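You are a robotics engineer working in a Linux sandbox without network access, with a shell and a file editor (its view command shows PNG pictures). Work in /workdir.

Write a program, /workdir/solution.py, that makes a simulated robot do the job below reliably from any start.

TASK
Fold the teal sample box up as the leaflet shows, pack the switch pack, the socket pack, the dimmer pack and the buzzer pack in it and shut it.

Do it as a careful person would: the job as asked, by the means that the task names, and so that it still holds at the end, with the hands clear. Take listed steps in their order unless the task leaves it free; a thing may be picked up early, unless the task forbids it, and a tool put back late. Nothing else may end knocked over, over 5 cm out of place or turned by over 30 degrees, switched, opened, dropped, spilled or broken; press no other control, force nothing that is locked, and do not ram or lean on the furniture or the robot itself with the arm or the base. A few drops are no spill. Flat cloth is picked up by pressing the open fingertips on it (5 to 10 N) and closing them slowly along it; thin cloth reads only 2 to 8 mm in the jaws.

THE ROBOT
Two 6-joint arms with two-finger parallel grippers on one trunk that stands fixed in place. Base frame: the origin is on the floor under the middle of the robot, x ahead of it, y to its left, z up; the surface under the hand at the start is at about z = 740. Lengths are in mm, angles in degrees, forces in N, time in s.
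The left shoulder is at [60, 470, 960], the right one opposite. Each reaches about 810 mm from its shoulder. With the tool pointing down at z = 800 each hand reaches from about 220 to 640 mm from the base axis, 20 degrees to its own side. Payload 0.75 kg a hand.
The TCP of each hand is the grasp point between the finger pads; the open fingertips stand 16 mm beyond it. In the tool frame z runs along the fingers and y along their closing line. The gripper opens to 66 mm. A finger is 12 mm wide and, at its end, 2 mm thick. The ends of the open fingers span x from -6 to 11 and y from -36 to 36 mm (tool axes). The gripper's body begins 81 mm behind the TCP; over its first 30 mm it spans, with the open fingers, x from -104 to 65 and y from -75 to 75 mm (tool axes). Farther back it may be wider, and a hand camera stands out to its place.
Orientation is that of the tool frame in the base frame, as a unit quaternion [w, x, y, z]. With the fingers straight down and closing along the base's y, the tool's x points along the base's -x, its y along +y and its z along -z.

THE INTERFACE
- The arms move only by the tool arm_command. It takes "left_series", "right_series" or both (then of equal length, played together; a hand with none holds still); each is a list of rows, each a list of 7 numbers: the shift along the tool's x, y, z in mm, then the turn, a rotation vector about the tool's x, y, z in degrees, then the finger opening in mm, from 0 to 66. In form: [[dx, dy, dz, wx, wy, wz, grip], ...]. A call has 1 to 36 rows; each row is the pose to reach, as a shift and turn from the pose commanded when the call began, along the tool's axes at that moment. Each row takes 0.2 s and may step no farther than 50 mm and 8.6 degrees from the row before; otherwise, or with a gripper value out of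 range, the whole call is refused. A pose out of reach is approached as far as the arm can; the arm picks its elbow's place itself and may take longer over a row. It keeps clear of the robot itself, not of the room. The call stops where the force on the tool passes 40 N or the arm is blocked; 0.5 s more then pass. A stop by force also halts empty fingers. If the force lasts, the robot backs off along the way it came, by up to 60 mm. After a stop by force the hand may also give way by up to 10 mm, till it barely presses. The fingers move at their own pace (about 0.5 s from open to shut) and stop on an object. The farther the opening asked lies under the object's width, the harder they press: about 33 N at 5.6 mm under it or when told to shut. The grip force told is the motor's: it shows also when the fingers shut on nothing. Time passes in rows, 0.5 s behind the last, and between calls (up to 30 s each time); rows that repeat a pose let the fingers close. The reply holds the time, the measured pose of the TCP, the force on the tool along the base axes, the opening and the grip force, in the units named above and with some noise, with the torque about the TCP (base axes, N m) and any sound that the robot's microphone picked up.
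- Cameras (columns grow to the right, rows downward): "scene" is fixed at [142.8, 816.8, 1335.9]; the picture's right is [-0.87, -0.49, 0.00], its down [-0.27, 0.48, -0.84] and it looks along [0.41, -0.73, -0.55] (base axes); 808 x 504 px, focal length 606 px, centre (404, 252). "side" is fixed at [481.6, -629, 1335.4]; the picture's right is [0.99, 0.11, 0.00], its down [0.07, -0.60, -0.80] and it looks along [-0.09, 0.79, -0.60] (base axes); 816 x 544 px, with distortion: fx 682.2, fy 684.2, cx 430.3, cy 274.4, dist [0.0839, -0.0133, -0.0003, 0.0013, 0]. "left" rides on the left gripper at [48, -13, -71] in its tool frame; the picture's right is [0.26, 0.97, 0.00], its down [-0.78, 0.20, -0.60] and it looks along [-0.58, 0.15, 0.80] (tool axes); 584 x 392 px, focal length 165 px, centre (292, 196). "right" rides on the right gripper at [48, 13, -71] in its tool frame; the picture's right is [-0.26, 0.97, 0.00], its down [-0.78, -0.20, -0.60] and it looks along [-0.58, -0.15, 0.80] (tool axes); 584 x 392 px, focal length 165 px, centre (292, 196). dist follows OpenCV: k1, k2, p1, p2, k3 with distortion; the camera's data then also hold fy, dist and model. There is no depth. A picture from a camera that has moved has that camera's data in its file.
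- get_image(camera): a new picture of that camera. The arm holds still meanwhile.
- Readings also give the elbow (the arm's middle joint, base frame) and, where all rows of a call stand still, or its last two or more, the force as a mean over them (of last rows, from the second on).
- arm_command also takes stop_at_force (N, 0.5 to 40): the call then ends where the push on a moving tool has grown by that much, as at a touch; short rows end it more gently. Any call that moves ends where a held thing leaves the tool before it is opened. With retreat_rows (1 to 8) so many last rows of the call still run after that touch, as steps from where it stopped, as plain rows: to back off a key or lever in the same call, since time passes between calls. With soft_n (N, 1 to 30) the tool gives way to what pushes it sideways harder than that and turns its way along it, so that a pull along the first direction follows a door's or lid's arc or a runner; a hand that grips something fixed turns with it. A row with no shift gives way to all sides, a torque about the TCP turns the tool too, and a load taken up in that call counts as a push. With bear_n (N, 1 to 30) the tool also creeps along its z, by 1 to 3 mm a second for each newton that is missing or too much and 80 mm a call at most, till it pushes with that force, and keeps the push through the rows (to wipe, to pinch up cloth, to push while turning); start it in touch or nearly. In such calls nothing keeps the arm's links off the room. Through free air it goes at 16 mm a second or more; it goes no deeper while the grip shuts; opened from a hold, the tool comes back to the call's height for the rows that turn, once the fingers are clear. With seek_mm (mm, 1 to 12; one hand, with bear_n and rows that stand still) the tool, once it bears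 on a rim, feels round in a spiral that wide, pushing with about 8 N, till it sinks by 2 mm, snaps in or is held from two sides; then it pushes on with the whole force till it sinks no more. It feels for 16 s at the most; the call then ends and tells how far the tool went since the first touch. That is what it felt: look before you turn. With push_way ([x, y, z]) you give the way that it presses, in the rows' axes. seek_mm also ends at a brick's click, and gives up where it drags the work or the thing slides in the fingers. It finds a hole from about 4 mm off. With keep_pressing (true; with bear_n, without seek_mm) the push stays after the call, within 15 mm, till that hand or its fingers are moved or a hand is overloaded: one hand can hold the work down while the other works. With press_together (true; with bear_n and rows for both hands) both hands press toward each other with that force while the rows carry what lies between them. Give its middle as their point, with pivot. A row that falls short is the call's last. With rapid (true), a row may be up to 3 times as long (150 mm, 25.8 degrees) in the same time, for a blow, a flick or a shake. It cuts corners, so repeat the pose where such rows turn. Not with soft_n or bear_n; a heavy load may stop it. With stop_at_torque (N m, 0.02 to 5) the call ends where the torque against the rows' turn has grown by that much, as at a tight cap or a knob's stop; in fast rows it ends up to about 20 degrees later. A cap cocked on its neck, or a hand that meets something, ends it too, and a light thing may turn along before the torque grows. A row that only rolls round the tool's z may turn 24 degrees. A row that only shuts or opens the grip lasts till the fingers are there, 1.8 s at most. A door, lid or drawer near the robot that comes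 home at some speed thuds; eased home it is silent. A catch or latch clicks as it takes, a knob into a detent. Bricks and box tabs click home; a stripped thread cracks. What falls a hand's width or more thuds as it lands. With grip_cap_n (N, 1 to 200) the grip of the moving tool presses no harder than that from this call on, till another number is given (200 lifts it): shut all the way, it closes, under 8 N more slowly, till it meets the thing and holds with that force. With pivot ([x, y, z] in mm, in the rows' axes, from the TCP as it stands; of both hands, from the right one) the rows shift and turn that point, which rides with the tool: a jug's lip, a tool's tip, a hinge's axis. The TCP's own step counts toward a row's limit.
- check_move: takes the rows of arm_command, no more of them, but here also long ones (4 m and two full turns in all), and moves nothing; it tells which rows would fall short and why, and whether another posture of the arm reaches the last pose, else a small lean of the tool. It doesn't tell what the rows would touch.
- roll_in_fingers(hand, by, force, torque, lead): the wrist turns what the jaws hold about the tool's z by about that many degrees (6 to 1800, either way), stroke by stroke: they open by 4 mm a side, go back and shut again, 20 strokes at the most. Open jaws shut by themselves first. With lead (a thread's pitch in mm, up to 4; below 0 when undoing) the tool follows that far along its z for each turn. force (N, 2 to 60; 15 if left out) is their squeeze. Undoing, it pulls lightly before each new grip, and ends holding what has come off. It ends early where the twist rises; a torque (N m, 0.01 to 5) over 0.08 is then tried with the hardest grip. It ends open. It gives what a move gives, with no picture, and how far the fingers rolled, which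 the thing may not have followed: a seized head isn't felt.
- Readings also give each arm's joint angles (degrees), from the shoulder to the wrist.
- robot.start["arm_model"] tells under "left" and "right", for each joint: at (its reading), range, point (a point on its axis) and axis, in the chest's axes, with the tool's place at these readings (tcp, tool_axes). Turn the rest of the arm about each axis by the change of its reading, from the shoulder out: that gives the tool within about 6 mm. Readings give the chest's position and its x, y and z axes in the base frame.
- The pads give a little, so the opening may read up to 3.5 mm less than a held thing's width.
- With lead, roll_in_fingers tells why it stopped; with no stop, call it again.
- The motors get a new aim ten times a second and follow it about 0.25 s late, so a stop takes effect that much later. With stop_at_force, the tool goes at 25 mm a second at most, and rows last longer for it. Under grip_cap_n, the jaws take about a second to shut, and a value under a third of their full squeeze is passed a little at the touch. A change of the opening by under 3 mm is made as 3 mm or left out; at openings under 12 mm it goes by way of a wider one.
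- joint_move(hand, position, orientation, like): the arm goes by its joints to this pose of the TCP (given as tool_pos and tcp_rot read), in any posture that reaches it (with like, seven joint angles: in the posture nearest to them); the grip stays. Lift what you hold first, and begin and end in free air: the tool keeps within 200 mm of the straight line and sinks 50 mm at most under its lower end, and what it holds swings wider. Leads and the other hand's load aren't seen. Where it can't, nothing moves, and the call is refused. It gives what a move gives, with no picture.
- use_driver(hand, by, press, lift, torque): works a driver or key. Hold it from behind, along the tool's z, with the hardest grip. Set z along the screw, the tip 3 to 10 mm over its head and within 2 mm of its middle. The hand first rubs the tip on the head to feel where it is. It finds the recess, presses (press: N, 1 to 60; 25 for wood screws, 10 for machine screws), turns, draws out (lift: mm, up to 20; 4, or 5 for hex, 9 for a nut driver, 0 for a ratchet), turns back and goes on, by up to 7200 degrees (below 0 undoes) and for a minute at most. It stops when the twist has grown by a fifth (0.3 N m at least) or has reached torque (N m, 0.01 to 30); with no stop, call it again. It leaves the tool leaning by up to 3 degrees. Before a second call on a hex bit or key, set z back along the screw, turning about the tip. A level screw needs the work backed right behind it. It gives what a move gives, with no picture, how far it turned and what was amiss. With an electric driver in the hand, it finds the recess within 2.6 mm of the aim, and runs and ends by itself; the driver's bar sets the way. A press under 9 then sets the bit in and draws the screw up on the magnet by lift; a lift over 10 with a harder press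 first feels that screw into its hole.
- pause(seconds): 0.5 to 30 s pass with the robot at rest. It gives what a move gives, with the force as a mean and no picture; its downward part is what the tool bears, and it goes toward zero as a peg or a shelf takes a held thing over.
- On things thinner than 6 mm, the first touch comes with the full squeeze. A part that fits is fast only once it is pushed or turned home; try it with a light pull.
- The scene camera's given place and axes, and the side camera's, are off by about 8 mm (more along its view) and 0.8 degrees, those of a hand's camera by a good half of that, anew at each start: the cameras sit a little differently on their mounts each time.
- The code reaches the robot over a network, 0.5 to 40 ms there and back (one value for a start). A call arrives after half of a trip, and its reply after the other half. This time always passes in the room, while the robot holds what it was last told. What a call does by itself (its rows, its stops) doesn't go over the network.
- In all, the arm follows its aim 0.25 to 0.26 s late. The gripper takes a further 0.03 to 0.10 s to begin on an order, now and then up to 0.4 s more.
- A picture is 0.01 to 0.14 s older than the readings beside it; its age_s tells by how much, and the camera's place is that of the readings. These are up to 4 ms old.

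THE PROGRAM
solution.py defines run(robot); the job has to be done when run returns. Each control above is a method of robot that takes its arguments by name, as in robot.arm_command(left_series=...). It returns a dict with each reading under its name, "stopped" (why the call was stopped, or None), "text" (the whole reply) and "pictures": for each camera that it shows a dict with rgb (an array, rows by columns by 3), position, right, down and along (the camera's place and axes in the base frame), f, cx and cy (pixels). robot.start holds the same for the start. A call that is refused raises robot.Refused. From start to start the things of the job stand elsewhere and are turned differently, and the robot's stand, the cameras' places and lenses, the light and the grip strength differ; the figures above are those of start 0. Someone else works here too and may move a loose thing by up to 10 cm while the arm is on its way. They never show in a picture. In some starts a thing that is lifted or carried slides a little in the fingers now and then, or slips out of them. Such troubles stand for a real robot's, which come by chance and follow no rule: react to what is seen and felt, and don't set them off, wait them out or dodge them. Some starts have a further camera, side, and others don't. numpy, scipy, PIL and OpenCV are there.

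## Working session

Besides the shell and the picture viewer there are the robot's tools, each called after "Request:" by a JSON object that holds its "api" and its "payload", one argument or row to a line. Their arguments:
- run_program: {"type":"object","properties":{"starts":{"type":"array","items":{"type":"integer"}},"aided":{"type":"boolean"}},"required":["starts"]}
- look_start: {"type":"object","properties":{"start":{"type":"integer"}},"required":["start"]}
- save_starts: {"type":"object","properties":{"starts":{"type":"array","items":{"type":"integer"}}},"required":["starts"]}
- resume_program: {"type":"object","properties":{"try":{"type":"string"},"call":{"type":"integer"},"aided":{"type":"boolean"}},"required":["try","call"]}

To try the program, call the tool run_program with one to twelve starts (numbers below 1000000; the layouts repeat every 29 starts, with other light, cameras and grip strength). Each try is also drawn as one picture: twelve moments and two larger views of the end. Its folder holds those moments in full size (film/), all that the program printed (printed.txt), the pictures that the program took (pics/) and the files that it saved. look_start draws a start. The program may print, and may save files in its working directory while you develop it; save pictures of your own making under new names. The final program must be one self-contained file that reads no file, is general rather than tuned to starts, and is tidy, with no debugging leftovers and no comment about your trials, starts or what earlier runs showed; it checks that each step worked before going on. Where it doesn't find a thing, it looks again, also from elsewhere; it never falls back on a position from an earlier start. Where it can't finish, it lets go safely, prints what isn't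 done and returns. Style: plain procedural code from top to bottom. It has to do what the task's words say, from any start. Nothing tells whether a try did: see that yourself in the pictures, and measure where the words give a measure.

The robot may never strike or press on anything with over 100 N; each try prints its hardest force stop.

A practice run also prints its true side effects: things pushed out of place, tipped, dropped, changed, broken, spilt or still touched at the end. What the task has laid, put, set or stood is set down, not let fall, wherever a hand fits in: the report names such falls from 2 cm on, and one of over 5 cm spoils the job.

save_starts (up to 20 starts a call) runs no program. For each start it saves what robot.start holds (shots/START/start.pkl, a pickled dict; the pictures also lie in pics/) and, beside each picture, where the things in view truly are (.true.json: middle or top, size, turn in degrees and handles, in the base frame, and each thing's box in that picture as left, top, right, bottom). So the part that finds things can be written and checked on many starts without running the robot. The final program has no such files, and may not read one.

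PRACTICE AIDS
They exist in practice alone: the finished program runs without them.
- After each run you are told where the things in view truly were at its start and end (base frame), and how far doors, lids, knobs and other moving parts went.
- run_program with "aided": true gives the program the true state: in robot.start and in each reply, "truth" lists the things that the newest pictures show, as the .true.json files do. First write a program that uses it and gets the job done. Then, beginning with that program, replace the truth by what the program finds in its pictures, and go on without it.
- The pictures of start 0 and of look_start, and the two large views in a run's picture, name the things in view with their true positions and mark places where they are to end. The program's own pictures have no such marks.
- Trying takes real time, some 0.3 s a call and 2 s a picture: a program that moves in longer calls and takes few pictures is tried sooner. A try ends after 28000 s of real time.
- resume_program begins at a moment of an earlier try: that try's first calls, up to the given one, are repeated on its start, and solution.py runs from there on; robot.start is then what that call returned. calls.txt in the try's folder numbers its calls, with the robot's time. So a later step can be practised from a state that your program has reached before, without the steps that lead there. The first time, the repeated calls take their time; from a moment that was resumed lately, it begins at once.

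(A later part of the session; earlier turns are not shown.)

```bash
cd /workdir/src; cat d_see.py f_find.py
```

```text
# ---------------------------------------------------------------- seeing

HAND_VIEW = Rotation.from_matrix(np.array([[.2563, .9666, 0], [-.7759, .2057, -.5964], [-.5765, .1528, .8027]]).T)
FINGER_SHAPE = np.array([(x, y, 17) for x in (-2, 10) for y in (-1, 3)] + [
    (x, y, z) for x, z in ((-27, -57), (26, -46), (26, -58)) for y in (6, 29)])
LEAFLET = (420, 295, 26)  # width and length of its face, and how far it leans back


def camera_of(hand, q=None):
    """The axes and the place of a hand's camera at the joint angles last read."""
    arm = S[hand]
    p, R = forward(hand, (arm["read"] if q is None else q) + arm["offset"])
    return R @ arm["view"], p + R @ arm["mount"]


def project(view, points):
    """Pixel coordinates of points; far outside the picture for those behind the camera."""
    ray = (points - view["at"]) @ view["axes"]
    depth = np.maximum(ray[..., 2], 1e-3)
    x, y = ray[..., 0] / depth, ray[..., 1] / depth
    if view["dist"] is not None:
        k1, k2, p1, p2, k3 = view["dist"]
        r = np.minimum(x * x + y * y, 1)
        x, y = x * k + 2 * p1 * x * y + p2 * (r + 2 * x * x), y * k + p1 * (r + 2 * y * y) + 2 * p2 * x * y
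    return np.clip(np.stack([x, y], -1) * view["f"] + view["centre"], -9999, 9999)


def sample(picture, pixels, order=0):
    """The picture's values at pixels, zero outside."""
    return map_coordinates(picture, [pixels[..., 1], pixels[..., 0]], order=order, output=np.float32)


def view_of(camera, picture):
    """A picture with its camera's pose, its teal parts and the parts that no hand hides."""
    view = dict(camera=camera, rgb=picture["rgb"], dist=picture.get("dist"), at=np.array(picture["position"], float),
                f=np.array([picture["f"], picture.get("fy", picture["f"])]),
                centre=np.array([picture["cx"], picture["cy"]]) - 0.5,
                axes=frame(picture["along"], np.array(picture["down"], float)))
    clear = np.ones(picture["rgb"].shape[:2], np.uint8)
    if camera in HANDS:
        view["axes"], view["at"] = camera_of(camera)
    elif camera in S["fixed"]:
        view["axes"], view["at"] = S["fixed"][camera]
    for hand in HANDS:
        p, R, opening = measured(hand)
        if hand == camera:
            for side in (1, -1):
                corners = project(view, p + (FINGER_SHAPE + opening / 2 * EY) * [1, side, 1] @ R.T)
                cv2.fillConvexPoly(clear, hull(corners).astype(np.int32), 0)
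            clear[320:] = 0
        else:
            balls = arm_balls(hand, p, R, opening)
            for ball, radius in zip(balls, RADII):
                depth = (ball - view["at"]) @ view["axes"][:, 2]
                if depth > 40:
                    size = view["f"][0] * radius / depth
                    cv2.circle(clear, project(view, ball).astype(int).tolist(), int(size), 0, -1)
    red, green, blue = cv2.split(cv2.GaussianBlur(picture["rgb"].astype(np.float32), (0, 0), 0.7))
    view["chroma"] = (green + blue) / 2 - red - 1.5 * np.maximum(np.abs(blue - 1.03 * green) - 0.12 * green - 3, 0)
    view["teal"] = view["chroma"] / ((green + blue) / 2 + 8)
    view["light"] = cv2.max(cv2.max(red, green), blue)
    view["clear"] = cv2.erode(clear, np.ones((5, 5), np.uint8), borderValue=0)
    return view


def told_mount(hand, picture):
    """Where the robot takes a hand's camera to sit, in the tool frame."""
    p, R = forward(hand, S[hand]["read"])
    return (picture["position"] - p) @ R, R.T @ frame(picture["along"], np.array(picture["down"], float))


def look(camera):
    """A new view. A hand may have crept since its last reading, which its camera's told pose shows."""
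    picture = S["robot"].get_image(camera=camera)["pictures"][camera]
    if camera in HANDS:
        place, axes = S[camera]["told"]
        R = frame(picture["along"], np.array(picture["down"], float)) @ axes.T
        S[camera]["read"] = joints_at(camera, S[camera]["read"], picture["position"] - R @ place, R, 0.3)
    return view_of(camera, picture)


def search(evidence, spots):
    """How well each spot fits: evidence lists (view, votes for each pixel, points on the thing, points beside it)."""
    score = np.zeros(len(spots))
    for view, votes, inside, outside in evidence:
        points = np.r_[inside, outside]
        weights = np.r_[np.full(len(inside), 1 / len(inside)), np.full(len(outside), -1 / len(outside))]
        for k in range(0, len(spots), 1000):
            score[k:k + 1000] += sample(votes, project(view, placed_at_each(points, spots[k:k + 1000]))) @ weights
    return score / len(evidence)


def best_spot(evidence, spots, shift, turn):
    """The best fitting of these spots, which lie so far apart, refined; and its score."""
    found = []
    for spot in spots[np.argsort(-search(evidence, spots))[:3]]:
        for scale in (0.5, 0.2, 0.08):
            near = spot + grid(*[range(-2, 3)] * 3) * [shift, shift, turn] * scale
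            score = search(evidence, near)
            spot = near[score.argmax()]
        found.append((spot, score.max()))
    return max(found, key=lambda f: f[1])


def covered(moves, eye, points, own, nearer):
    """Whether the ray from the eye to each point meets another panel than its own (if nearer: before the point)."""
    hit = np.zeros(len(points), bool)
    for i, (R, t) in enumerate(zip(*moves)):
        start, ray = (eye - t) @ R, (points - eye) @ R
        part = (CARD / 2 - start[2]) / (ray[:, 2] + 1e-9)
        inside = beyond(PANELS[NAMES[i]][3], start + part[:, None] * ray) < 1
        hit |= inside & (own != i) & (part > 0) & ((part < 1 - 2 / norm(ray)) | (not nearer))
    return hit


def box_edges(view, spot, angles):
    """The edge samples that this camera should see: panels, points, directions along the edge and away from teal."""
    moves, eye = folded(angles), unplaced(view["at"], spot)
    point, normal = bent(moves, RIM_PANEL, RIM_POINT), moves[0][RIM_PANEL, :, 2]
    out, to_eye = np.einsum("nij,nj->ni", moves[0][RIM_PANEL], RIM_OUT), unit(eye - point)
    facing = (to_eye * normal).sum(1)
    normal = normal * np.sign(facing)[:, None]
    point = point + CARD / 2 * normal
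    cut_shows = RIM_CUT & ((to_eye * out).sum(1) > 0.3)
    seen = cut_shows | (np.abs(facing) > 0.15) & ~covered(moves, eye, point + 5 * out, RIM_PANEL, False)
    seen &= ~covered(moves, eye, point - out, RIM_PANEL, True)
    seen &= sample(view["clear"], project(view, placed(point, spot))) > 0
    away = np.where(cut_shows[:, None], -normal, out)
    return RIM_PANEL[seen], (RIM_POINT + np.sign(facing)[:, None] * CARD / 2 * EZ)[seen], away[seen], np.cross(
        normal, out)[seen]


def find_edges(view, points, away, along, reach):
    """Where teal ends within reach pixels of each point: its pixel, the normal there, the offset, and whether found."""
    pixel = project(view, points)
    normal = unit((project(view, points + along) - pixel)[:, ::-1] * [1, -1] + 1e-9)
    normal *= np.sign(((project(view, points + away) - pixel) * normal).sum(1))[:, None]
    steps = np.arange(-reach - 4, reach + 4.1, 0.5)
    line = pixel[:, None] + normal[:, None] * steps[:, None]
    chroma, teal, clear = sample(view["chroma"], line, 1), sample(view["teal"], line, 1), sample(view["clear"], line)
    before, after = teal[:, 2:-14], np.min([teal[:, k:k - 16] for k in (10, 12, 14)], 0)
    fall = (chroma[:, 6:-10] - chroma[:, 10:-6]) / (np.abs(chroma[:, 2:-14]) + 10)
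    peak = (fall >= np.roll(fall, 1, 1)) & (fall >= np.roll(fall, -1, 1)) & (fall > 0.18)
    peak &= (before > 0.27) & (after < 0.5 * before) & (clear[:, 2:-14] * clear[:, 14:-2] > 0)
    peak[:, [0, -1]] = False
    k = np.where(peak, np.abs(steps[8:-8]), 999).argmin(1).clip(1, peak.shape[1] - 2)
    a, b, c = (fall[np.arange(len(k)), k + d] for d in (-1, 0, 1))
    return pixel, normal, steps[8:-8][k] + (0.25 * (c - a) / (2 * b - a - c + 1e-6)).clip(-.5, .5), peak.any(1)


def fit_box(view, spot, angles, doubt, reaches, without=()):
    """Fit the card's edges. doubt: how far the spot (3), the camera (3 + 3) and each crease may be off."""
    view, x = dict(view), np.zeros(len(doubt))
    axes, at, start = view["axes"], view["at"], np.array([angles[name] for name in NAMES])
    skipped = CARRIED[[NAMES.index(name) for name in without]].any(0)
    spot0, prior = np.array(spot, float), np.diag(1 / (np.array(doubt) + 1e-4) ** 2)
    for reach in reaches:
        panels, flat, away, along = (part[keep] for edges in [box_edges(view, spot, angles)]
                                     for keep in [~skipped[edges[0]]] for part in edges)
        turn = rot(2, spot[2])
        pixel, normal, offset, found = find_edges(view, placed(bent(folded(angles), panels, flat), spot),
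                                                  away @ turn.T, along @ turn.T, reach)
        if found.sum() < 15:
            return None
        target, normal = (pixel + normal * offset[:, None])[found], normal[found]
        for _ in range(3):
            moves = folded(angles)
            points = placed(bent(moves, panels[found], flat[found]), spot)
            pixel = project(view, points)
            miss = ((pixel - target) * normal).sum(1)
            slope = np.stack([((project(view, points + 0.1 * d) - pixel) * normal).sum(1) * 10 for d in np.eye(3)], 1)
            pivots = placed(bent(moves, np.arange(len(NAMES)), np.array([PANELS[n][1] for n in NAMES])), spot)
            hinges = np.einsum("nij,nj->ni", moves[0], np.cross([PANELS[n][2] for n in NAMES], EZ)) @ turn.T
            swing = np.radians(np.einsum("nki,ki->nk", np.cross(points[:, None] - pivots, slope[:, None]), hinges))
            J = np.c_[slope[:, :2], np.radians(np.cross(points - placed([0, 0, 0], spot), slope)[:, 2]), -slope,
                      -np.radians(np.cross(points - view["at"], slope)), swing * CARRIED[:, panels[found]].T]
            noise = max(reach / 6, 0.5)
            weights = 1 / (noise ** 2 + miss ** 2) / 2
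            information = J.T @ (J * weights[:, None]) + prior
            x -= np.linalg.solve(information, J.T @ (weights * miss) + prior @ x)
            spot, angles = spot0 + x[:3], dict(zip(NAMES, start + x[9:]))
            view["at"], view["axes"] = at + x[3:6], exp_rot(x[6:9]) @ axes
    good = np.bincount(panels[found][np.abs(miss) < 1.2], minlength=len(NAMES))
    return dict(view=view, spot=spot, angles=angles, spread=np.linalg.inv(information), count=good.sum(),
                share=good.sum() / len(panels), lost=[
                    name for i, name in enumerate(NAMES) if i and good[i] < 0.2 * (panels == i).sum() - 1.5])


def scan_crease(view, spot, angles, name, doubt):
    """The angle of one crease at which most of its panel's edges are found, if not by far then near the one given."""
    def support(angle):
        trial = {**angles, name: angle}
        panels, flat, away, along = box_edges(view, spot, trial)
        own, turn = CARRIED[NAMES.index(name), panels], rot(2, spot[2])
        _, _, offset, found = find_edges(view, placed(bent(folded(trial), panels[own], flat[own]), spot),
                                         away[own] @ turn.T, along[own] @ turn.T, 4)
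        surprise = min(((angle - angles[name]) / doubt) ** 2, 7)
        return (found / (1 + (offset / 2) ** 2)).sum() - 0.2 * own.sum() - surprise
    least = -40 if name.endswith("ear") else 0
    return max(np.r_[angles[name] + np.arange(-15, 16, 2.5), least:121:4].clip(least, 150), key=support)


def box_evidence(view, angles, spot):
    moves = folded(angles)
    beside = bent(moves, RIM_PANEL, RIM_POINT + 10 * RIM_OUT)
    beside = beside[~covered(moves, unplaced(view["at"], spot), beside, -1, False)]
    votes = np.where(view["teal"] > 0.3, 1, -(view["light"] > 55).astype(np.float32)) * view["clear"]
    return view, votes, bent(moves, FACE_PANEL, FACE_POINT)[::3], beside[::3]


def doubts(spot, shift, turn, creases=()):
    return np.r_[spot, spot, spot / 2, [shift] * 3, [turn] * 3, [dict(creases).get(name, 0) for name in NAMES]]


def track_box(view, spot, unsure):
    """The box's spot and creases from one picture, or None; unsure tells by how much some creases may be off."""
    shift, turn = (0.5, 0.2) if view["camera"] in HANDS else (2, 0.2)
    creases = {name: 3 if abs(angle) > 4 else 0.7 for name, angle in S["angles"].items() if name not in S["locked"]}
    angles = dict(S["angles"])
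    fit = fit_box(view, spot, angles, doubts(8, shift, turn, creases), (16, 9, 5), unsure) or fit_box(
        view, spot, angles, doubts(8, shift, turn, {**creases, **unsure}), (16, 9, 5))
    if fit is None:
        return None
    for name in NAMES:
        if name in unsure or (name in fit["lost"] and name in creases):
            angles[name] = scan_crease(fit["view"], fit["spot"], angles, name, unsure.get(name, 3))
    fit = fit_box(view, fit["spot"], angles, doubts(8, shift, turn, {**creases, **unsure}), (6, 4, 3))
    sure = fit and fit["count"] >= 30 and fit["share"] > 0.5 and np.diag(fit["spread"])[:3].max() < 4 ** 2
    return fit if sure else None


def hsv_of(view):
    if "hsv" not in view:
        view["hsv"] = cv2.split(cv2.cvtColor(cv2.GaussianBlur(view["rgb"].astype(np.float32), (0, 0), 0.7),
                                             cv2.COLOR_RGB2HSV))
    return view["hsv"]


def on_plane(view, pixels, z):
    ray = np.c_[(pixels - view["centre"]) / view["f"], np.ones(len(pixels))] @ view["axes"].T
    return view["at"] + ray * ((z - view["at"][2]) / np.minimum(ray[:, 2:], -1e-3))


def find_pack(view, name, floor=0.0):
    """(misfit in mm, spot) of the patch that looks most like this pack standing at height floor, or None."""
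    hue, saturation, value = hsv_of(view)
    own, spread, least = PACK_COLOURS[name]
    mask = (np.abs(wrap(hue - own)) < spread) & (saturation > least) & (saturation * value > 14)
    mask = cv2.morphologyEx(mask.astype(np.uint8), cv2.MORPH_CLOSE, np.ones((3, 3), np.uint8))
    corners = grid((-.5, .5), (-.5, .5), (0, 1)) * PACK + floor * EZ
    ways = np.c_[cos(np.arange(0, 360, 10)), sin(np.arange(0, 360, 10))]
    found = []
    for contour in cv2.findContours(mask, cv2.RETR_EXTERNAL, cv2.CHAIN_APPROX_NONE)[0]:
        outline = contour[:, 0].astype(float)
        middle = on_plane(view, (outline.min(0) + outline.max(0))[None] / 2, TABLE + floor + 15)[0]
        scale = (middle - view["at"]) @ view["axes"][:, 2] / view["f"][0]
        if not (100 < middle[0] < 800 and abs(middle[1]) < 600 and 35 < np.ptp(outline, axis=0).max() * scale < 150):
            continue
        reach = (outline @ ways.T).max(0) + 0.2
        clear = sample(view["clear"], outline[(outline @ ways.T).argmax(0)] + 2 * ways) > 0
        if clear.sum() < 22:
            continue
        fit = min((least_squares(lambda spot: ((project(view, placed(corners, spot)) @ ways.T).max(0) - reach)[clear],
                                 [*middle[:2], yaw], loss="soft_l1", max_nfev=12) for yaw in (10, 70, 130)),
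                  key=lambda f: f.cost)
< truncated lines 267-299 >
...  points = np.concatenate(points)
    points = points[(np.abs(points[:, :2] - [330, 50]) < [230, 420]).all(1)]
    points = points[beyond(hull(RIM_POINT), unplaced(points, S["box"])) > 8]
    for spot in S["packs"].values():
        points = points[norm(points[:, :2] - spot[:2]) > 60]
    things = np.array([[*spot[:2], TABLE] for spot in [S["box"], *S["packs"].values()]])
    best = (0, 0, 0)
    for yaw in range(-60, 61):
        x, y, _ = unplaced(points, (0, 0, yaw)).T
        cells = np.histogram2d(x, y, [np.arange(0, 501, 4), np.arange(-700, 701, 12)])[0] > 0
        length = (cells[1:] | cells[:-1]).sum(1) - 0.5 * np.roll((cells[1:] | cells[:-1]).sum(1), -5)
        length[4 * np.arange(1, 125) > unplaced(things, (0, 0, yaw))[:, 0].min() - 20] = 0
        best = max(best, (length.max(), 4 * length.argmax() + 4, yaw))
    length, distance, yaw = best
    if length < 8:
        distance, yaw = things[:, 0].min() - 60, 0
    return np.array([distance * cos(yaw), distance * sin(yaw), yaw])


def fit_line(picture, a, b, reach):
    """The straight edge from dark to light that runs near the points a and b."""
    along = np.linspace(0, 1, max(6, int(norm(b - a))))[:, None]
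    normal, steps = unit(b - a)[::-1] * [1, -1], np.arange(-reach - 1, reach + 1.1, 0.25)
    profile = sample(picture, (a + (b - a) * along)[:, None] + normal * steps[:, None], 1)
    rise = profile[:, 8:] - profile[:, :-8]
    k = rise.argmax(1).clip(1, rise.shape[1] - 2)
    low, top, high = (rise[np.arange(len(k)), k + d] for d in (-1, 0, 1))
    offset = steps[4:-4][k] + (0.125 * (low - high) / (low - 2 * top + high - 1e-6)).clip(-.25, .25)
    terms, line = np.c_[np.ones(len(along)), along], np.array([np.median(offset), 0])
    for _ in range(6):
        weights = top.clip(0, 40) / (1 + ((offset - terms @ line) / 0.4) ** 2) + 1e-6
        line = np.linalg.solve(terms.T @ (terms * weights[:, None]), terms.T @ (weights * offset))
    return np.cross([*(a + normal * line[0]), 1], [*(b + normal * line.sum()), 1])


def fingertip_corners(light, guess, outline):
    """The two corners of a fingertip, from its outline's three edges (as pairs of pixels from the guess)."""
    edges = np.array(outline, float)
    starts = np.where((norm(edges[:, 0]) < norm(edges[:, 1]))[:, None], edges[:, 0], edges[:, 1])
    ways = edges.sum(1) - 2 * starts
    points = starts + unit(ways) * (np.linspace(0.05, 0.95, 12)[:, None] * norm(ways).clip(0, 35))[..., None]
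    normals = 2.5 * unit(edges[:, 1] - edges[:, 0])[:, ::-1] * [1, -1]
    places = grid(range(-26, 27), range(-26, 27))[:, None, None] + guess
    contrast = np.log((sample(light, places + points + normals, 1) + 15) / (
        sample(light, places + points - normals, 1) + 15))
    lines = []
    for a, b in edges + places[contrast.clip(-.2, .5).mean((1, 2)).argmax(), 0]:
        trim = (b - a) * (0.08 if norm(b - a) > 20 else 0.2)
        a, b = a + trim, b - trim
        for reach in (6 if norm(b - a) > 20 else 3, 2):
            line = fit_line(light, a, b, reach)
            a, b = (p - line[:2] * (line @ [*p, 1]) / (line[:2] @ line[:2]) for p in (a, b))
        lines.append(line)
    corners = np.cross(lines[1], [lines[0], lines[2]])
    return corners[:, :2] / corners[:, 2:]


def camera_mount(hand, picture):
    """The place and the axes of a hand's camera in the tool frame, from where it sees the open fingertips."""
    rgb = picture["rgb"] if hand == "left" else picture["rgb"][:, ::-1]
    light = cv2.GaussianBlur(rgb.max(2).astype(np.float32), (0, 0), 0.7)
    near = fingertip_corners(light, (236, 152), [((-70, 9), (0, 0)), ((0, 0), (0, 11)), ((0, 11), (-28, 72))])
    far = fingertip_corners(light, (346, 180), [((2, 62), (-6, 12)), ((-6, 12), (0, 0)), ((0, 0), (55, 31))])[::-1]
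    axes, place = HAND_VIEW.as_matrix(), 0
    for pixels, x, weight in zip(zip(near, far), (8.9, -1.3), (0.65, 0.35)):
        rays = np.c_[(np.array(pixels) - [291.5, 195.5]) / picture["f"], [1, 1]] @ axes.T
        lengths = np.linalg.lstsq(rays.T * [-1, 1], 66.5 * EY, rcond=None)[0]
        place = place + weight * ([x, 0, 16] - lengths @ rays / 2)
    if not norm(place - [48, -13, -71]) < 20:
        place = np.array([48.0, -13, -71])
    mirror = np.diag([1, SIDE[hand], 1])
    return mirror @ place, mirror @ axes @ np.diag([SIDE[hand], 1, 1])


# ---------------------------------------------------------------- going places and looking

# Ways to look at the box: height of the fingertips, lean toward the shoulder and across that, roll about the fingers.
LOOKOUTS = [(125, 0, 0, 0), (85, 35, 20, -70), (75, 35, -25, 30), (85, -10, 20, 70), (75, 12, -25, -30),
            (95, 12, 12, 100)]


def travel(hand, goal, carrying=False):
    """Take a hand through free air to a pose of the base frame, sending the other one away if it is in the way."""
    for _ in range(3):
        path, margin = free_path(hand, goal)
        if margin < -3 and not at_rest(OTHER[hand]) and not is_holding(OTHER[hand]) and goal is not REST[hand]:
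            rest(OTHER[hand])
            path, margin = free_path(hand, goal)
        if margin < -15:
            raise GiveUp(f"the {hand} hand has no free way")
        if go(hand, path, step=46, turn=8, carrying=carrying):
            return True
        if carrying:
            return False
        go(hand, [shifted(wanted(hand), 30 * EZ)])
    raise GiveUp(f"the {hand} hand is blocked")


def at_rest(hand):
    return norm(wanted(hand)[0] - REST[hand][0]) < 20


def is_holding(hand):
    return S["holding"] is not None and S["holding"][0] == hand


def let_up():
    """The hand that holds the box down comes off it."""
    if S["holding"]:
        hand, S["holding"] = S["holding"][0], None
        pose = wanted(hand)
        go(hand, [shifted(pose, 8 * EZ), shifted(pose, 35 * EZ - 40 * pose[1][:, 2])])


def rest(hand):
    if is_holding(hand):
        let_up()
    if not at_rest(hand):
        travel(hand, REST[hand])


def lookout(hand, point, style):
    """A pose of this style from which the hand's camera sees a point of the table, as near to it as there is room."""
    height, lean, sway, roll = style
    out = unit((point - SHOULDER[hand]) * [1, 1, 0])
    across = np.cross(EZ, out) * SIDE[hand]
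    R = frame(out * np.tan(np.radians(lean + 15 * (hand == "right"))) + across * np.tan(np.radians(sway)) - EZ,
              across * SIDE[hand]) @ rot(2, roll * SIDE[hand])
    for back, up in sorted(itertools.product(range(0, 201, 25), (0, 40, 80)), key=sum):
        p = point - back * out + (height + up) * EZ - R @ TIP
        q, stretch, _ = inverse(hand, p, R)
        if stretch < 590 and path_room(hand, q[None], 66)[0] > 15:
            return p, R, 66
    return None


def find_box(views, anywhere=False):
    """The spot at which the box, folded as it is, fits these pictures best."""
    evidence = [box_evidence(view, S["angles"], S["box"]) for view in views]
    if anywhere:
        return best_spot(evidence, grid(range(240, 580, 22), range(-150, 420, 22), range(-180, 180, 12)), 22, 12)[0]
    return best_spot(evidence, S["box"] + grid(*[range(-126, 127, 18)] * 2, range(-36, 37, 9)), 18, 9)[0]


def apart(a, b):
    """How far the box's rim moves between two spots."""
    return norm(np.subtract(a, b)[:2]) + 2 * abs(wrap(a[2] - b[2]))


def note_packs(view, misfit=1.5):
    """Take over the places of those loose packs that show clearly in a picture and are not where they were."""
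    for name in S["loose"]:
        found = find_pack(view, name)
        if found and found[0] < misfit and (name not in S["packs"] or norm((found[1] - S["packs"][name])[:2]) > 18):
            if norm(found[1][:2] - view["at"][:2]) < 330 or view["camera"] not in HANDS:
                S["packs"][name] = found[1]


def see_box(hand, unsure=(), guesses=({},)):
    """Look at the box, from elsewhere if need be. unsure: how far creases may be off; guesses: how they may stand."""
    unsure, known = dict(unsure), S["angles"]
    if known["floor"] > 10 and len(guesses) == 1:
        guesses = [{}, {"floor": 0, "back wall": known["back wall"] - 3}]
    for attempt, style in enumerate(LOOKOUTS):
        view, fits = look(hand), []
        for searching in (False, True):
            for guess in guesses:
                S["angles"] = {**known, **guess}
                fits.append(track_box(view, find_box([view]) if searching else S["box"], unsure))
            S["angles"] = known
            fit = max(filter(None, fits), key=lambda f: f["count"] * f["share"], default=None)
            if fit and fit["share"] > 0.65:
                break
        if fit:
            S["box"] = fit["spot"]
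            if all(fit["spread"][(9 + NAMES.index(name),) * 2] < 3 ** 2 for name in unsure) or attempt > 1:
                S["angles"] = {name: angle * (name in unsure or abs(angle) > 3) for name, angle in fit["angles"].items()}
                note_packs(view)
                return
        elif attempt:
            S["box"] = find_box([look(camera) for camera in S["cameras"]])
        elif not is_holding(hand):
            go(hand, [shifted(wanted(hand), max(TABLE + 150 - tip_of(wanted(hand))[2], 1) * EZ)])
        pose = lookout(hand, placed([0, 30, 0], S["box"]), (style[0] + 25, *style[1:]))
        if pose:
            travel(hand, pose)
    raise GiveUp("the box cannot be made out")


def look_for_pack(name):
    """Find a pack that is not where it was thought to be."""
    last = S["packs"].pop(name, None)
    places = [] if last is None else [("left" if last[1] > 30 else "right", last[:2])]
    for hand, place in [(camera, None) for camera in S["cameras"]] + places + [
            ("right", (400, -130)), ("right", (520, -200)), ("left", (400, 150)), ("left", (400, 330))]:
        if place is not None:
            pose = lookout(hand, np.r_[place, TABLE], (170, 0, 0, 0))
            if pose is None:
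                continue
            travel(hand, pose)
        note_packs(look(hand), 2.5)
        if name in S["packs"]:
            return
    raise GiveUp(f"the {name} cannot be found")


def fit_blank(view, spot):
    """Where a camera stands, going by the flat blank at this spot; or None."""
    fit = fit_box(view, spot, FLAT, doubts(0, 10, 3), (30, 24, 16, 10, 5, 3, 3))
    return fit if fit and fit["count"] > 60 and fit["share"] > 0.55 else None


def survey(views, spot):
    """Place the cameras of the first pictures by the blank, then find the packs, the leaflet and the table's edge."""
    fits = [fit_blank(view, spot) for view in views]
    views = [fit["view"] if fit else view for fit, view in zip(fits, views)]
    S["fixed"] = {view["camera"]: (view["axes"], view["at"]) for view in views if view["camera"] not in HANDS}
    for name in PACK_COLOURS:
        found = [(f[0] + norm(placed([0, 0, 0], f[1]) - view["at"]) / view["f"][0] + (fit is None), f[1])
                 for view, fit in zip(views, fits) for f in [find_pack(view, name)] if f]
        if found:
            S["packs"][name] = min(found, key=lambda f: f[0])[1]
    views = [view for view, fit in zip(views, fits) if fit] or views
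    S["leaflet"], S["edge"] = find_leaflet(views), find_table_edge(views)
    along = unplaced([[*thing[:2], TABLE] for thing in [spot, *S["packs"].values()]], S["edge"])[:, 1]
    S["table's span"] = along.min() - 45, along.max() + 200


def arm_errors(sightings, moved_at):
    """Fit the joints' offsets, the hand cameras' mounts and the blank's spot before and from a sighting on."""
    def misses(x):
        rows = [x[:24] / np.tile([.7, .7, .7, 2.5, 2.5, 2.5, .45, .45, .45, .4, .3, .5], 2), (x - start)[24:] / 60]
        for k, (hand, q, fit, weights) in enumerate(sightings):
            own, spot = x[:24].reshape(2, 12)[HANDS.index(hand)], x[27:] if k >= moved_at else x[24:27]
            p, R = forward(hand, q + own[:6])
            at = placed(unplaced(p + R @ (S[hand]["mount"] + own[9:]), spot), fit["spot"])
            axes = rot(2, fit["spot"][2] - spot[2]) @ R @ exp_rot(own[6:9]) @ S[hand]["view"]
            rows.append(weights @ np.r_[at - fit["view"]["at"], log_rot(axes @ fit["view"]["axes"].T)])
        return np.concatenate(rows)

    start = np.r_[np.zeros(24), sightings[0][2]["spot"], sightings[-1][2]["spot"]]
    rough = least_squares(misses, start, max_nfev=4).x
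    return least_squares(misses, rough, loss="soft_l1", f_scale=2, max_nfev=8)


def calibrate(first_views):
    """Look at the flat blank in many postures, to learn where the hands truly are. Gives the blank's first spot."""
    sightings = []
    for hand, style in [(hand, None) for hand in HANDS] + list(itertools.product(HANDS[::-1], LOOKOUTS)):
        if style:
            rest(OTHER[hand])
            pose = lookout(hand, placed([0, 30, 0], S["box"]), style)
            if pose is None:
                continue
            travel(hand, pose)
        view = look(hand) if style else first_views[hand]
        fit = fit_blank(view, find_box([view]))
        if fit:
            spread = fit["spread"][3:9, 3:9] * 0.25 + np.diag([.25, .25, .25, .05, .05, .05]) ** 2
            sightings.append((hand, S[hand]["read"], fit, np.linalg.cholesky(np.linalg.inv(spread)).T))
            S["box"] = fit["spot"]
    if min(sum(seen[0] == hand for seen in sightings) for hand in HANDS) < 2:
        raise GiveUp("the flat box cannot be made out")
    errors = arm_errors(sightings, 0)
    first, splits = errors.x[27:], range(1, len(sightings)) if np.abs(errors.fun).max() > 6 else []
    for split in (arm_errors(sightings, k) for k in splits):
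        if split.cost + 15 < errors.cost and apart(split.x[24:27], split.x[27:]) > 8:
            errors, first = split, split.x[24:27]
    for hand, own in zip(HANDS, errors.x[:24].reshape(2, 12)):
        S[hand].update(offset=own[:6], view=exp_rot(own[6:9]) @ S[hand]["view"], mount=S[hand]["mount"] + own[9:])
    S["box"] = errors.x[27:]
    return first


def look_round():
    """Find all things, and learn the arms' errors."""
    start = S["robot"].start
    S.update(reply=start, clicks=0, fixed={}, angles=dict(FLAT), packs={}, loose=list(PACK_COLOURS), rooms={},
             holding=None, plan=None, locked=(), shunned=set(), box=np.array([400.0, 150, 0]),
             cameras=[camera for camera in start["pictures"] if camera not in HANDS])
    for hand in HANDS:
        mount, view = camera_mount(hand, start["pictures"][hand])
        S[hand] = dict(offset=np.zeros(6), mount=mount, view=view, opening=66, cargo=np.zeros((0, 3)))
        rest_at(hand, joint_reading(start, hand))
        S[hand]["told"] = told_mount(hand, start["pictures"][hand])
    views = {camera: view_of(camera, picture) for camera, picture in start["pictures"].items()}
    S["box"] = find_box([views[camera] for camera in ("scene", *HANDS)], anywhere=True)
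    survey(list(views.values()), S["box"])
    survey(list(views.values()), calibrate(views))
    for name in PACK_COLOURS:
        if name not in S["packs"]:
            look_for_pack(name)
```

```bash
cd /workdir/src; cat e_plan.py h_main.py
```

```text
# ---------------------------------------------------------------- choosing hands, grips and places

ROOMY, ENOUGH = 9, 3  # the room wanted when a place is chosen, and that needed to go ahead
SIDES = ["left side", "right side"]
EARS = ["left front ear", "right front ear", "left back ear", "right back ear"]
FRONT = ["front wall", "wall top", "inner wall"]
ROLLED = {**dict(zip(FRONT, (89.6, 84, 95))), **dict.fromkeys(SIDES, 89), **dict.fromkeys(EARS[:2], 89.6)}
SHUT = {"back wall": 88.5, "lid": 90, "flap": 88, **dict.fromkeys(EARS[2:], 89)}
LID_PARTS = ["left wing", "right wing", "flap"]
BOX_SPOTS = grid(range(320, 501, 15), range(-40, 301, 20), range(-30, 61, 15))
REST = {hand: (np.array([300.0, 340 * SIDE[hand], 990]), DOWN, 66) for hand in HANDS}
PACK_SPOTS = grid(range(270, 671, 25), range(-380, 421, 25), range(0, 360, 30))
BOX_GRIPS = list(itertools.product((0, 180), (0, 10, -10, 18, -18)))
STRADDLES = list(itertools.product((1, -1), (0, 22, -22, 44, -44), (0, 10, -10, 20, -20)))
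TABLE_GRIPS = list(itertools.product((0, 90, 180, 270), (0, 15, -15, 30, -30, 42, -42))) + list(
    itertools.product((0, 72, 90, 108, 180, 252, 270, 288), (50, -50)))


def leaflet_distance(points):
    """The distance from the leaflet, whose face leans back."""
    if S["leaflet"] is None:
        return np.full(points.shape[:-1], 999.0)
    width, length, lean = LEAFLET
    own = unplaced(points, S["leaflet"]) @ rot(1, lean)
    return np.max([-own[..., 0], own[..., 0] - 200, np.abs(own[..., 1]) - width / 2, own[..., 2] - length], 0)


def pack_distance(points, spot):
    return cuboid_distance(unplaced(points, spot), PACK * EZ / 2, PACK / 2)


def room(hand, p, R, opening, packs):
    """How much room a hand has at poses, toward its joints' limits, the trunk, the table, the leaflet and packs."""
    q, stretch, _ = inverse(hand, p, R)
    balls = arm_balls(hand, p, R, opening)
    gap = np.hypot(np.maximum(balls[..., 0] - CHEST[0], 0), np.maximum(balls[..., 2] - CHEST[1], 0))
    gap = np.minimum(gap, leaflet_distance(balls))
    gap[..., 8:] = np.minimum(gap[..., 8:], balls[..., 8:, 2] - TABLE + 8)
    for name in packs:
        gap = np.minimum(gap, pack_distance(balls, S["packs"][name]) + ENOUGH)
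    joints = 2 * np.minimum(q - JOINT_LOW, JOINT_HIGH - q).min(-1)
    return np.min([(gap - RADII).min(-1), 603 - stretch, stretch - 230, joints, 2 * q[..., 4] - 6], 0), q


def stroke_room(hand, poses, spot, packs):
    """The least room along each of many strokes, given in the frame of a thing at spot or else of the base."""
    space, q = room(hand, *(poses if spot is None else placed_pose(poses, spot)), packs)
    return np.where((np.abs(np.diff(q, axis=-2)) > 170).any((-1, -2)), -99, space.min(-1))


def strokes(ways, poses_of, cost_of=lambda way: 0):
    ways = list(ways)
    return ways, stacked(stacked(poses_of(way)) for way in ways), np.array([cost_of(way) for way in ways], float)


def presses(points, azimuths, leans, *cuboids):
    """The ways to hold the box down at one of these points, clear of its sides and of cuboids (middle, half size)."""
    ways = []
    for way in itertools.product(points, azimuths, leans, (0, 90, 180, 270)):
        balls = hand_balls(*press_pose(way))
        balls[:, 0] = np.abs(balls[:, 0])
        if all((cuboid_distance(balls, *cuboid) - RADII[:len(balls)]).min() > 3
               for cuboid in (([88, 0, 26], [6, 127, 26]), *cuboids)):
            ways.append(way)
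    return strokes(ways, lambda way: [press_pose(way), press_pose(way, 60)], lambda way: way[2] / 10)


@functools.cache
def choices(step):
    """For a step: the working hand's strokes, the helping hand's, and the gaps between the two hands."""
    rolls, helping, together = (1, -1), None, slice(None)
    if step in LENGTH:
        first, deep = 63 - LENGTH[step], LENGTH[step] + 4 if step != "inner wall" else 30
        along = (0, 25, -25, 45, -45) if step in SIDES else (0, 30, -30) if step == "flap" else (0,)
        working = strokes(itertools.product(rolls, along), lambda way: [
            lever_pose(step, way, inset, height, tilt, opening) for inset, height, tilt, opening in (
                (first, 75, 0, 66), (first, 4, -2, 66), (first, 4, 20, 62), (first, 4, 41, 56),
                (deep, 4, 30, 35))], lambda way: abs(way[1]) / 10)
    elif step in EARS:
        working = strokes(itertools.product(rolls, (0, 12, 22)), lambda way: [ear_pose(step, way, 0, 36, 60)] + [
            ear_pose(step, way, angle) for angle in range(0, 171, 34)], lambda way: way[1] / 3)
        helping = presses([(x, y, CARD) for x in (-55, 0, 55) for y in (-158, 0, 160)], range(0, 360, 30), (20, 38))
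    elif step == "roll":
        working = strokes(STRADDLES, lambda way: [lift_pose(way, *point) for point in LIFT[::4]] + [
            roll_pose(way, *row) for row in STAND_UP[1::3] + ROLL_DOWN[1::3]],
            lambda way: abs(way[2]) / 3 + abs(way[1]) / 15)
        helping = presses([(x, y, CARD) for x in (-25, 0, 25) for y in (5, 15, 28)], range(30, 151, 15), (17, 25, 33),
                          ([55, 67, 28], [31, 2, 28]), ([0, -45, 50], [82, 28, 35]))
    elif step == "seat":
        working = strokes(STRADDLES, lambda way: [front_pose(way, -65.5, 28, 0, 10)])
        helping = strokes([(roll, x * s, sway * s, lean) for roll, x, sway, lean, s in itertools.product(
            rolls, (25, 60), (0, 14, 28, 40), (0, 12, 24), (1, -1))], lambda way: [
            seat_pose(way, 0), seat_pose(way, 40)], lambda way: abs(way[2]) / 8 + way[3] / 4)
    elif step == "press":
        working = strokes(itertools.product(rolls, (0, 45, -45), (0, 14, -14), (0, 12)), lambda way: [
            seat_pose(way, 0), seat_pose(way, 50)], lambda way: abs(way[1]) / 30 + abs(way[2]) / 8 + way[3] / 4)
    elif step in ("tip up", "tip down"):
        working = strokes(itertools.product(rolls, (0, 30, -30), (0, 15, -15)), lambda way: [
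            tip_up_pose(way, 0, 34, 60), tip_up_pose(way, 40, 34, 60)] + [
            tip_up_pose(way, angle) for angle in range(0, 97 if step == "tip up" else 49, 16)],
            lambda way: abs(way[2]) / 3 + abs(way[1]) / 15)
    elif step == "pack":
        working = strokes(BOX_GRIPS, lambda way: [shifted(pack_pose(way, height), [*place, 0]) for place in PACK_PLACES
                                                  for height in (70, CARD)], lambda way: abs(way[1]) / 3)
    else:
        working = strokes(itertools.product(rolls, (0, 30, -30)), lambda way: [
            lid_pose(way, 22, 0, 110), lid_pose(way, 60, 0, 110), lid_pose(way, 90, 0, 110), lid_pose(way, 90, 30, 80),
            corner_pose(way, 37), corner_pose(way, 10), lid_hand(way, -20, 53, 0, 66, -1),
            *(shifted(lid_pose(way, 22, 0, 110), [0, 40, z]) for z in (0, 95))], lambda way: abs(way[1]) / 15)
        helping = strokes(itertools.product(rolls, (-90, -105, -75, -120, -60)), lambda way: [
            guide_pose(way, *point) for point in ((-75, 35), (-110, 115), (-52, 80), (-55, 58))],
            lambda way: abs(way[1] + 90) / 6)
        together = slice(0, 5)
    if helping is None:
        return working, None, None, None
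    gaps = [[ball_gap(a[together], b) for b in hand_balls(*helping[1])] for a in hand_balls(*working[1])]
    return working, helping, np.array(gaps), together


def best_way(step, spot, packs, least=ENOUGH, only=None):
    """(score, room, hand, its way, the other hand's way) for a step with the box at spot, or None."""
    working, helping, gaps, together = choices(step)
    found = []
    for hand in HANDS if only is None else only[:1]:
        space = stroke_room(hand, working[1], spot, packs)[:, None]
        if only:
            space = np.where([[way == only[1]] for way in working[0]], space, -99)
        if space.max() < least:
            continue
        cost = working[2][:, None]
        if helping:
            space = np.minimum(np.minimum(space, gaps + 6), stroke_room(OTHER[hand], helping[1], spot, packs))
            cost = cost + helping[2] - 0.4 * np.minimum(gaps - 25, 0) * (step in EARS) + np.array([
                50 * (way in S["shunned"]) - 5 * (S["holding"] == (OTHER[hand], way)) for way in helping[0]])
        score = np.where(space >= least, np.minimum(space, 20) - cost, -np.inf)
        for _ in range(14):
            i, j = np.unravel_index(score.argmax(), score.shape)
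            if score[i, j] == -np.inf:
                break
            arms = helping and [arm_balls(h, *placed_pose([x[k] for x in poses], spot))
                                for h, poses, k in ((hand, working[1], i), (OTHER[hand], helping[1], j))]
            if helping and ball_gap(arms[0][together], arms[1]) + 6 < least:
                score[i, j] = -np.inf
            elif step == "roll" and not best_way("seat", spot, packs, least, (hand, working[0][i])):
                score[i] = -np.inf
            else:
                found.append((score[i, j], space[i, j], hand, working[0][i], helping[0][j] if helping else None))
                break
    return max(found, key=lambda f: f[0], default=None)


def between(a, b):
    count = int(max(norm((b - a)[:2]) / 20, abs(b[2] - a[2]) / 6)) + 1
    return np.linspace(a, b, count + 1)


def box_room(spots):
    """For each spot: how well the box is borne by the table and clear of trunk and leaflet, and of each pack."""
    points = card_points(S["angles"] if S["angles"]["flap"] > 30 else {**S["angles"], "back wall": 0})
    card, upright = placed_at_each(points, spots), points[:, 2] > 12
    floor = placed_at_each(grid((-70, 70), (-60, 60), [0]), spots)
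    space = np.min([unplaced(floor, S["edge"])[..., 0].min(1), leaflet_distance(card).min(1) - 8,
                    (card[..., 0] - np.where(upright, CHEST[0] + 10, 110)).min(1)], 0)
    return space, {name: pack_distance(card, spot).min(1) for name, spot in S["packs"].items()}


def wall_grip(spots):
    """The best (hand, way) to slide the box along these spots by a wall, or None."""
    walls = ["front wall"] if S["angles"]["front wall"] > 80 else [name for name in SIDES if S["angles"][name] > 65]
    found = []
    for hand, way in itertools.product(HANDS, itertools.product(walls, (0, 25, -25), (1, -1), (0, 20, -20))):
        above, pinch = wall_pose(way, 36, 60), wall_pose(way)
        poses = [placed_pose(above, spots[0]), *(placed_pose(pinch, s) for s in spots), placed_pose(above, spots[-1])]
        space = stroke_room(hand, stacked(poses), None, ())
        if space >= ENOUGH:
            found.append((min(space, 20) - abs(way[1]) / 10 - abs(way[3]) / 4, hand, way))
    return max(found)[1:] if found else None


def route_to(goal):
    """(packs in the way, legs) for sliding the box to the goal, each leg a list of spots; None if there is no way."""
    here = np.array(S["box"], float)
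    least = min(box_room(here[None])[0][0], 0) - 3
    turns = sorted({wrap(goal[2] - here[2]), wrap(goal[2] - here[2]) - 360 * np.sign(wrap(goal[2] - here[2]))}, key=abs)
    found = []
    for turn in turns[:1 + (abs(turns[0]) > 120)]:
        end = np.r_[goal[:2], here[2] + turn]
        for via in [None, *grid((0, -60, 60), (0, 80, -80), (0, -turn / 2, turn / 2))[1:]]:
            stops = [here, end] if via is None else [here, (here + end) / 2 + via, end]
            legs = [between(a, b) for a, b in zip(stops, stops[1:])]
            space, gaps = box_room(np.concatenate(legs)[1:])
            if space.min() > least:
                struck = [name for name, gap in gaps.items() if gap.min() < 10]
                found.append((len(struck) + 0.4 * len(legs), struck, legs))
                if not struck:
                    break
    for _, struck, legs in sorted(found, key=lambda f: f[0])[:6]:
        if all(wall_grip(leg) for leg in legs):
            return struck, legs
    return None


def roomy_steps(steps, spot, least=ROOMY):
    """How many of the steps in a row have this much room with the box at spot, and their mean score."""
    rooms = []
    for step in steps:
        key = (step, least, *np.round(spot))
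        if key not in S["rooms"]:
            way = best_way(step, spot, (), least)
            S["rooms"][key] = way and way[0]
        under = {"left wing": [-60, 197, 0], "right wing": [60, 197, 0], "flap": [0, 235, 0], "left side": [-80, 0, 0],
                 "inner wall": [0, -120, 0], "tip up": [0, 200, 0]}.get(step, [0, 0, 0])
        if S["rooms"][key] is None or unplaced(placed(under, spot), S["edge"])[0] < 8:
            break
        rooms.append(S["rooms"][key])
    return len(rooms), np.mean(rooms or [0])


def better_spot(steps):
    """The packs to move aside and the legs that take the box to a good place for the next steps, or None."""
    space, gaps = box_room(BOX_SPOTS)
    crowd = sum(np.clip((30 - gap) / 20, 0, 1) for gap in gaps.values())
    cost = 7 * crowd + norm((BOX_SPOTS - S["box"])[:, :2]) / 60 + np.abs(wrap(BOX_SPOTS[:, 2] - S["box"][2])) / 30
    ranked = []
    for spot, price in sorted(zip(BOX_SPOTS[space > 0], cost[space > 0]), key=lambda pair: pair[1]):
        if len(ranked) > 5 and 4 * len(steps) + 20 - price < ranked[5][0]:
            break
        count, score = roomy_steps(steps, spot)
        if count:
            ranked = sorted(ranked + [(4 * count + 8 * (count == len(steps)) + 0.6 * score - price, spot)],
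                            key=lambda pair: -pair[0])
    for _, spot in ranked[:12]:
        route = route_to(spot)
        if route:
            return route
    return None


def stroke_balls(step, hand, way, helper):
    """Where the hands go in a step."""
    parts = zip((hand, OTHER[hand]), choices(step)[:2], (way, helper))
    return np.concatenate([hand_balls(*placed_pose([x[options[0].index(chosen)] for x in options[1]], S["box"]))
                           for _, options, chosen in parts if chosen])


def card_now():
    return placed(card_points(S["angles"]), S["box"])


def grip_scores(hand, grips, spots, name, by_card=False):
    """For each spot of a pack and each grip: how good it is for this hand; below zero where it has no room."""
    p, R, opening = stacked(pack_pose(grip) for grip in grips)
    p, R = placed_at_each(p, spots), rot(2, spots[:, 2])[:, None] @ R
    opening, others = np.broadcast_to(opening, p.shape[:2]), [other for other in S["packs"] if other != name]
    space = np.minimum(*(room(hand, p + height * EZ, R, opening, others)[0] for height in (0, 70)))
    if by_card:
        balls = hand_balls(p, R, opening)
        gaps = gaps_between(balls.reshape(-1, 3), card_now()).min(1).reshape(balls.shape[:-1])
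        space = np.minimum(space, (gaps - RADII[:gaps.shape[-1]]).min(-1) + ENOUGH)
    return np.where(space >= 0, 10 + np.minimum(space, 15) - np.abs(np.array(grips)[:, 1]) / 5, -99)


def best_carry(name, goals, grips, price=0):
    """The best (hand, grip, goal) to take a pack to one of these spots, or None."""
    found = []
    for hand in HANDS:
        here = grip_scores(hand, grips, S["packs"][name][None], name, by_card=True)[0]
        usable = [grip for grip, score in zip(grips, here) if score > 0]
        if usable and len(goals):
            there = grip_scores(hand, [squared(grip) for grip in usable], goals, name)
            rolls = [inverse(hand, placed_at_each(p, spots), rot(2, spots[:, 2])[:, None] @ R)[0][..., 5]
                     for p, R, _ in [stacked(map(pack_pose, usable))] for spots in (goals, S["packs"][name][None])]
            score = here[here > 0] + there - np.abs(rolls[0] - rolls[1]) / 40 - np.reshape(price, (-1, 1))
            i, j = np.unravel_index(np.where(there > 0, score, -np.inf).argmax(), score.shape)
            if there[i, j] > 0:
                found.append((score[i, j], hand, usable[j], goals[i]))
    return max(found, key=lambda f: f[0])[1:] if found else None


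def free_spots(name, avoided=np.zeros((0, 3))):
    """The spots on the table where a pack can be put down, clear of all things and of these points."""
    middles = PACK_SPOTS[::12] * [1, 1, 0] + (TABLE + 15) * EZ
    across, along, _ = unplaced(middles, S["edge"]).T
    free = (across > 45) & (across < 380) & (along > S["table's span"][0]) & (along < S["table's span"][1])
    free &= (gaps_between(middles, np.r_[card_now(), avoided]).min(1) > 62) & (leaflet_distance(middles) > 70)
    for other, spot in S["packs"].items():
        free &= (other == name) | (norm(middles[:, :2] - spot[:2]) > 88)
    return PACK_SPOTS[np.repeat(free, 12)]


def path_room(hand, q, opening):
    """The least gap to all things and to the other arm at each of these postures."""
    p, R = forward(hand, q)
    opening, cargo = np.broadcast_to(opening, len(q)), S[hand]["cargo"]
    balls = np.concatenate([arm_balls(hand, p, R, opening), p[:, None] + cargo @ np.swapaxes(R, 1, 2)], 1)
    points, other = balls.reshape(-1, 3), arm_balls(OTHER[hand], *wanted(OTHER[hand]))
    gap = np.min([gaps_between(points, card_now()).min(1) - 3, (gaps_between(points, other) - RADII).min(1) + 4,
                  points[:, 2] - TABLE, *(pack_distance(points, spot) for spot in S["packs"].values())], 0)
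    gap = gap.reshape(balls.shape[:2]) - np.r_[RADII, np.full(len(cargo), 3)]
    return np.minimum(gap.min(1), room(hand, p, R, opening, ())[0])


def free_path(hand, goal):
    """The poses of a way by the joints to the goal, and by how much it keeps clear; it may be tight at its ends."""
    start, found = wanted(hand), []
    for rise, vias in itertools.product((0, 35, 75, 130), ([], [REST[hand]])):
        stops = [start, shifted(start, rise * EZ), *vias, shifted(goal, rise * EZ), goal]
        q = inverse(hand, *stacked(stops)[:2])[0].clip(JOINT_LOW, JOINT_HIGH)
        counts = np.ceil((np.abs(np.diff(q, axis=0)) / [4, 4, 4, 7, 7, 7]).max(1)).astype(int)
        q = np.concatenate([q[:1]] + [np.linspace(a, b, n + 1)[1:] for a, b, n in zip(q, q[1:], counts)])
        fine = np.concatenate([np.linspace(q[:-1], q[1:], 4)[:3].swapaxes(0, 1).reshape(-1, 6), q[-1:]])
        opening = np.where(np.arange(len(q)) < len(q) - 3, min(start[2], goal[2]), goal[2])
        space, p = path_room(hand, fine, np.repeat(opening, 3)[2:]), forward(hand, fine)[0]
        needed = np.minimum(10, np.minimum(*(space[k] - 2 + 0.1 * norm(p - p[k]) for k in (0, -1))))
        margin = min((space - needed).min(), 0)
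        found.append((margin - len(q) / 50, margin, list(zip(*forward(hand, q), opening))[1:] or [goal]))
        if margin == 0 and not vias:
            break
    return max(found, key=lambda f: f[0])[:0:-1]


# ---------------------------------------------------------------- the job

WORK = [*SIDES, *EARS, "inner wall", "roll", "tip up", *LID_PARTS, "tip down", "press", "pack", "lid"]
STEPS = [("find the things", look_round, ()), ("fold the sides up", fold_sides, ()),
         *((f"turn the {name} in", fold_ear, (name,)) for name in EARS),
         ("roll the front wall over", roll_front, ()), ("fold the back wall up", fold_back_wall, ()),
         ("fold the lid's wings and flap", fold_lid_parts, ()),
         *((f"put the {name} in", pack_in, (name,)) for name in PACK_COLOURS), ("shut the lid", shut_lid, ())]


def hands_clear():
    """Open each hand where it is, lift it and take it out of the way."""
    S["holding"] = None
    for hand in HANDS:
        p, R, opening = measured(hand)
        if tip_of((p, R, opening))[2] < TABLE + 100:
            go(hand, [(p + height * EZ, R, min(opening + 12, 66)) for height in (1, 1, 1, 80)])
    for hand in HANDS:
        rest(hand)


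def run(robot):
    S["robot"] = robot
    todo = list(STEPS)
    try:
        while todo:
            _, action, arguments = todo[0]
            action(*arguments)
            todo.pop(0)
    except (GiveUp, robot.Refused) as reason:
        print(f"Stopped: {reason}. Not done: " + "; ".join(step[0] for step in todo) + ".")
    try:
        hands_clear()
    except (GiveUp, robot.Refused) as reason:
        print(f"The hands stay above the table: {reason}.")
```

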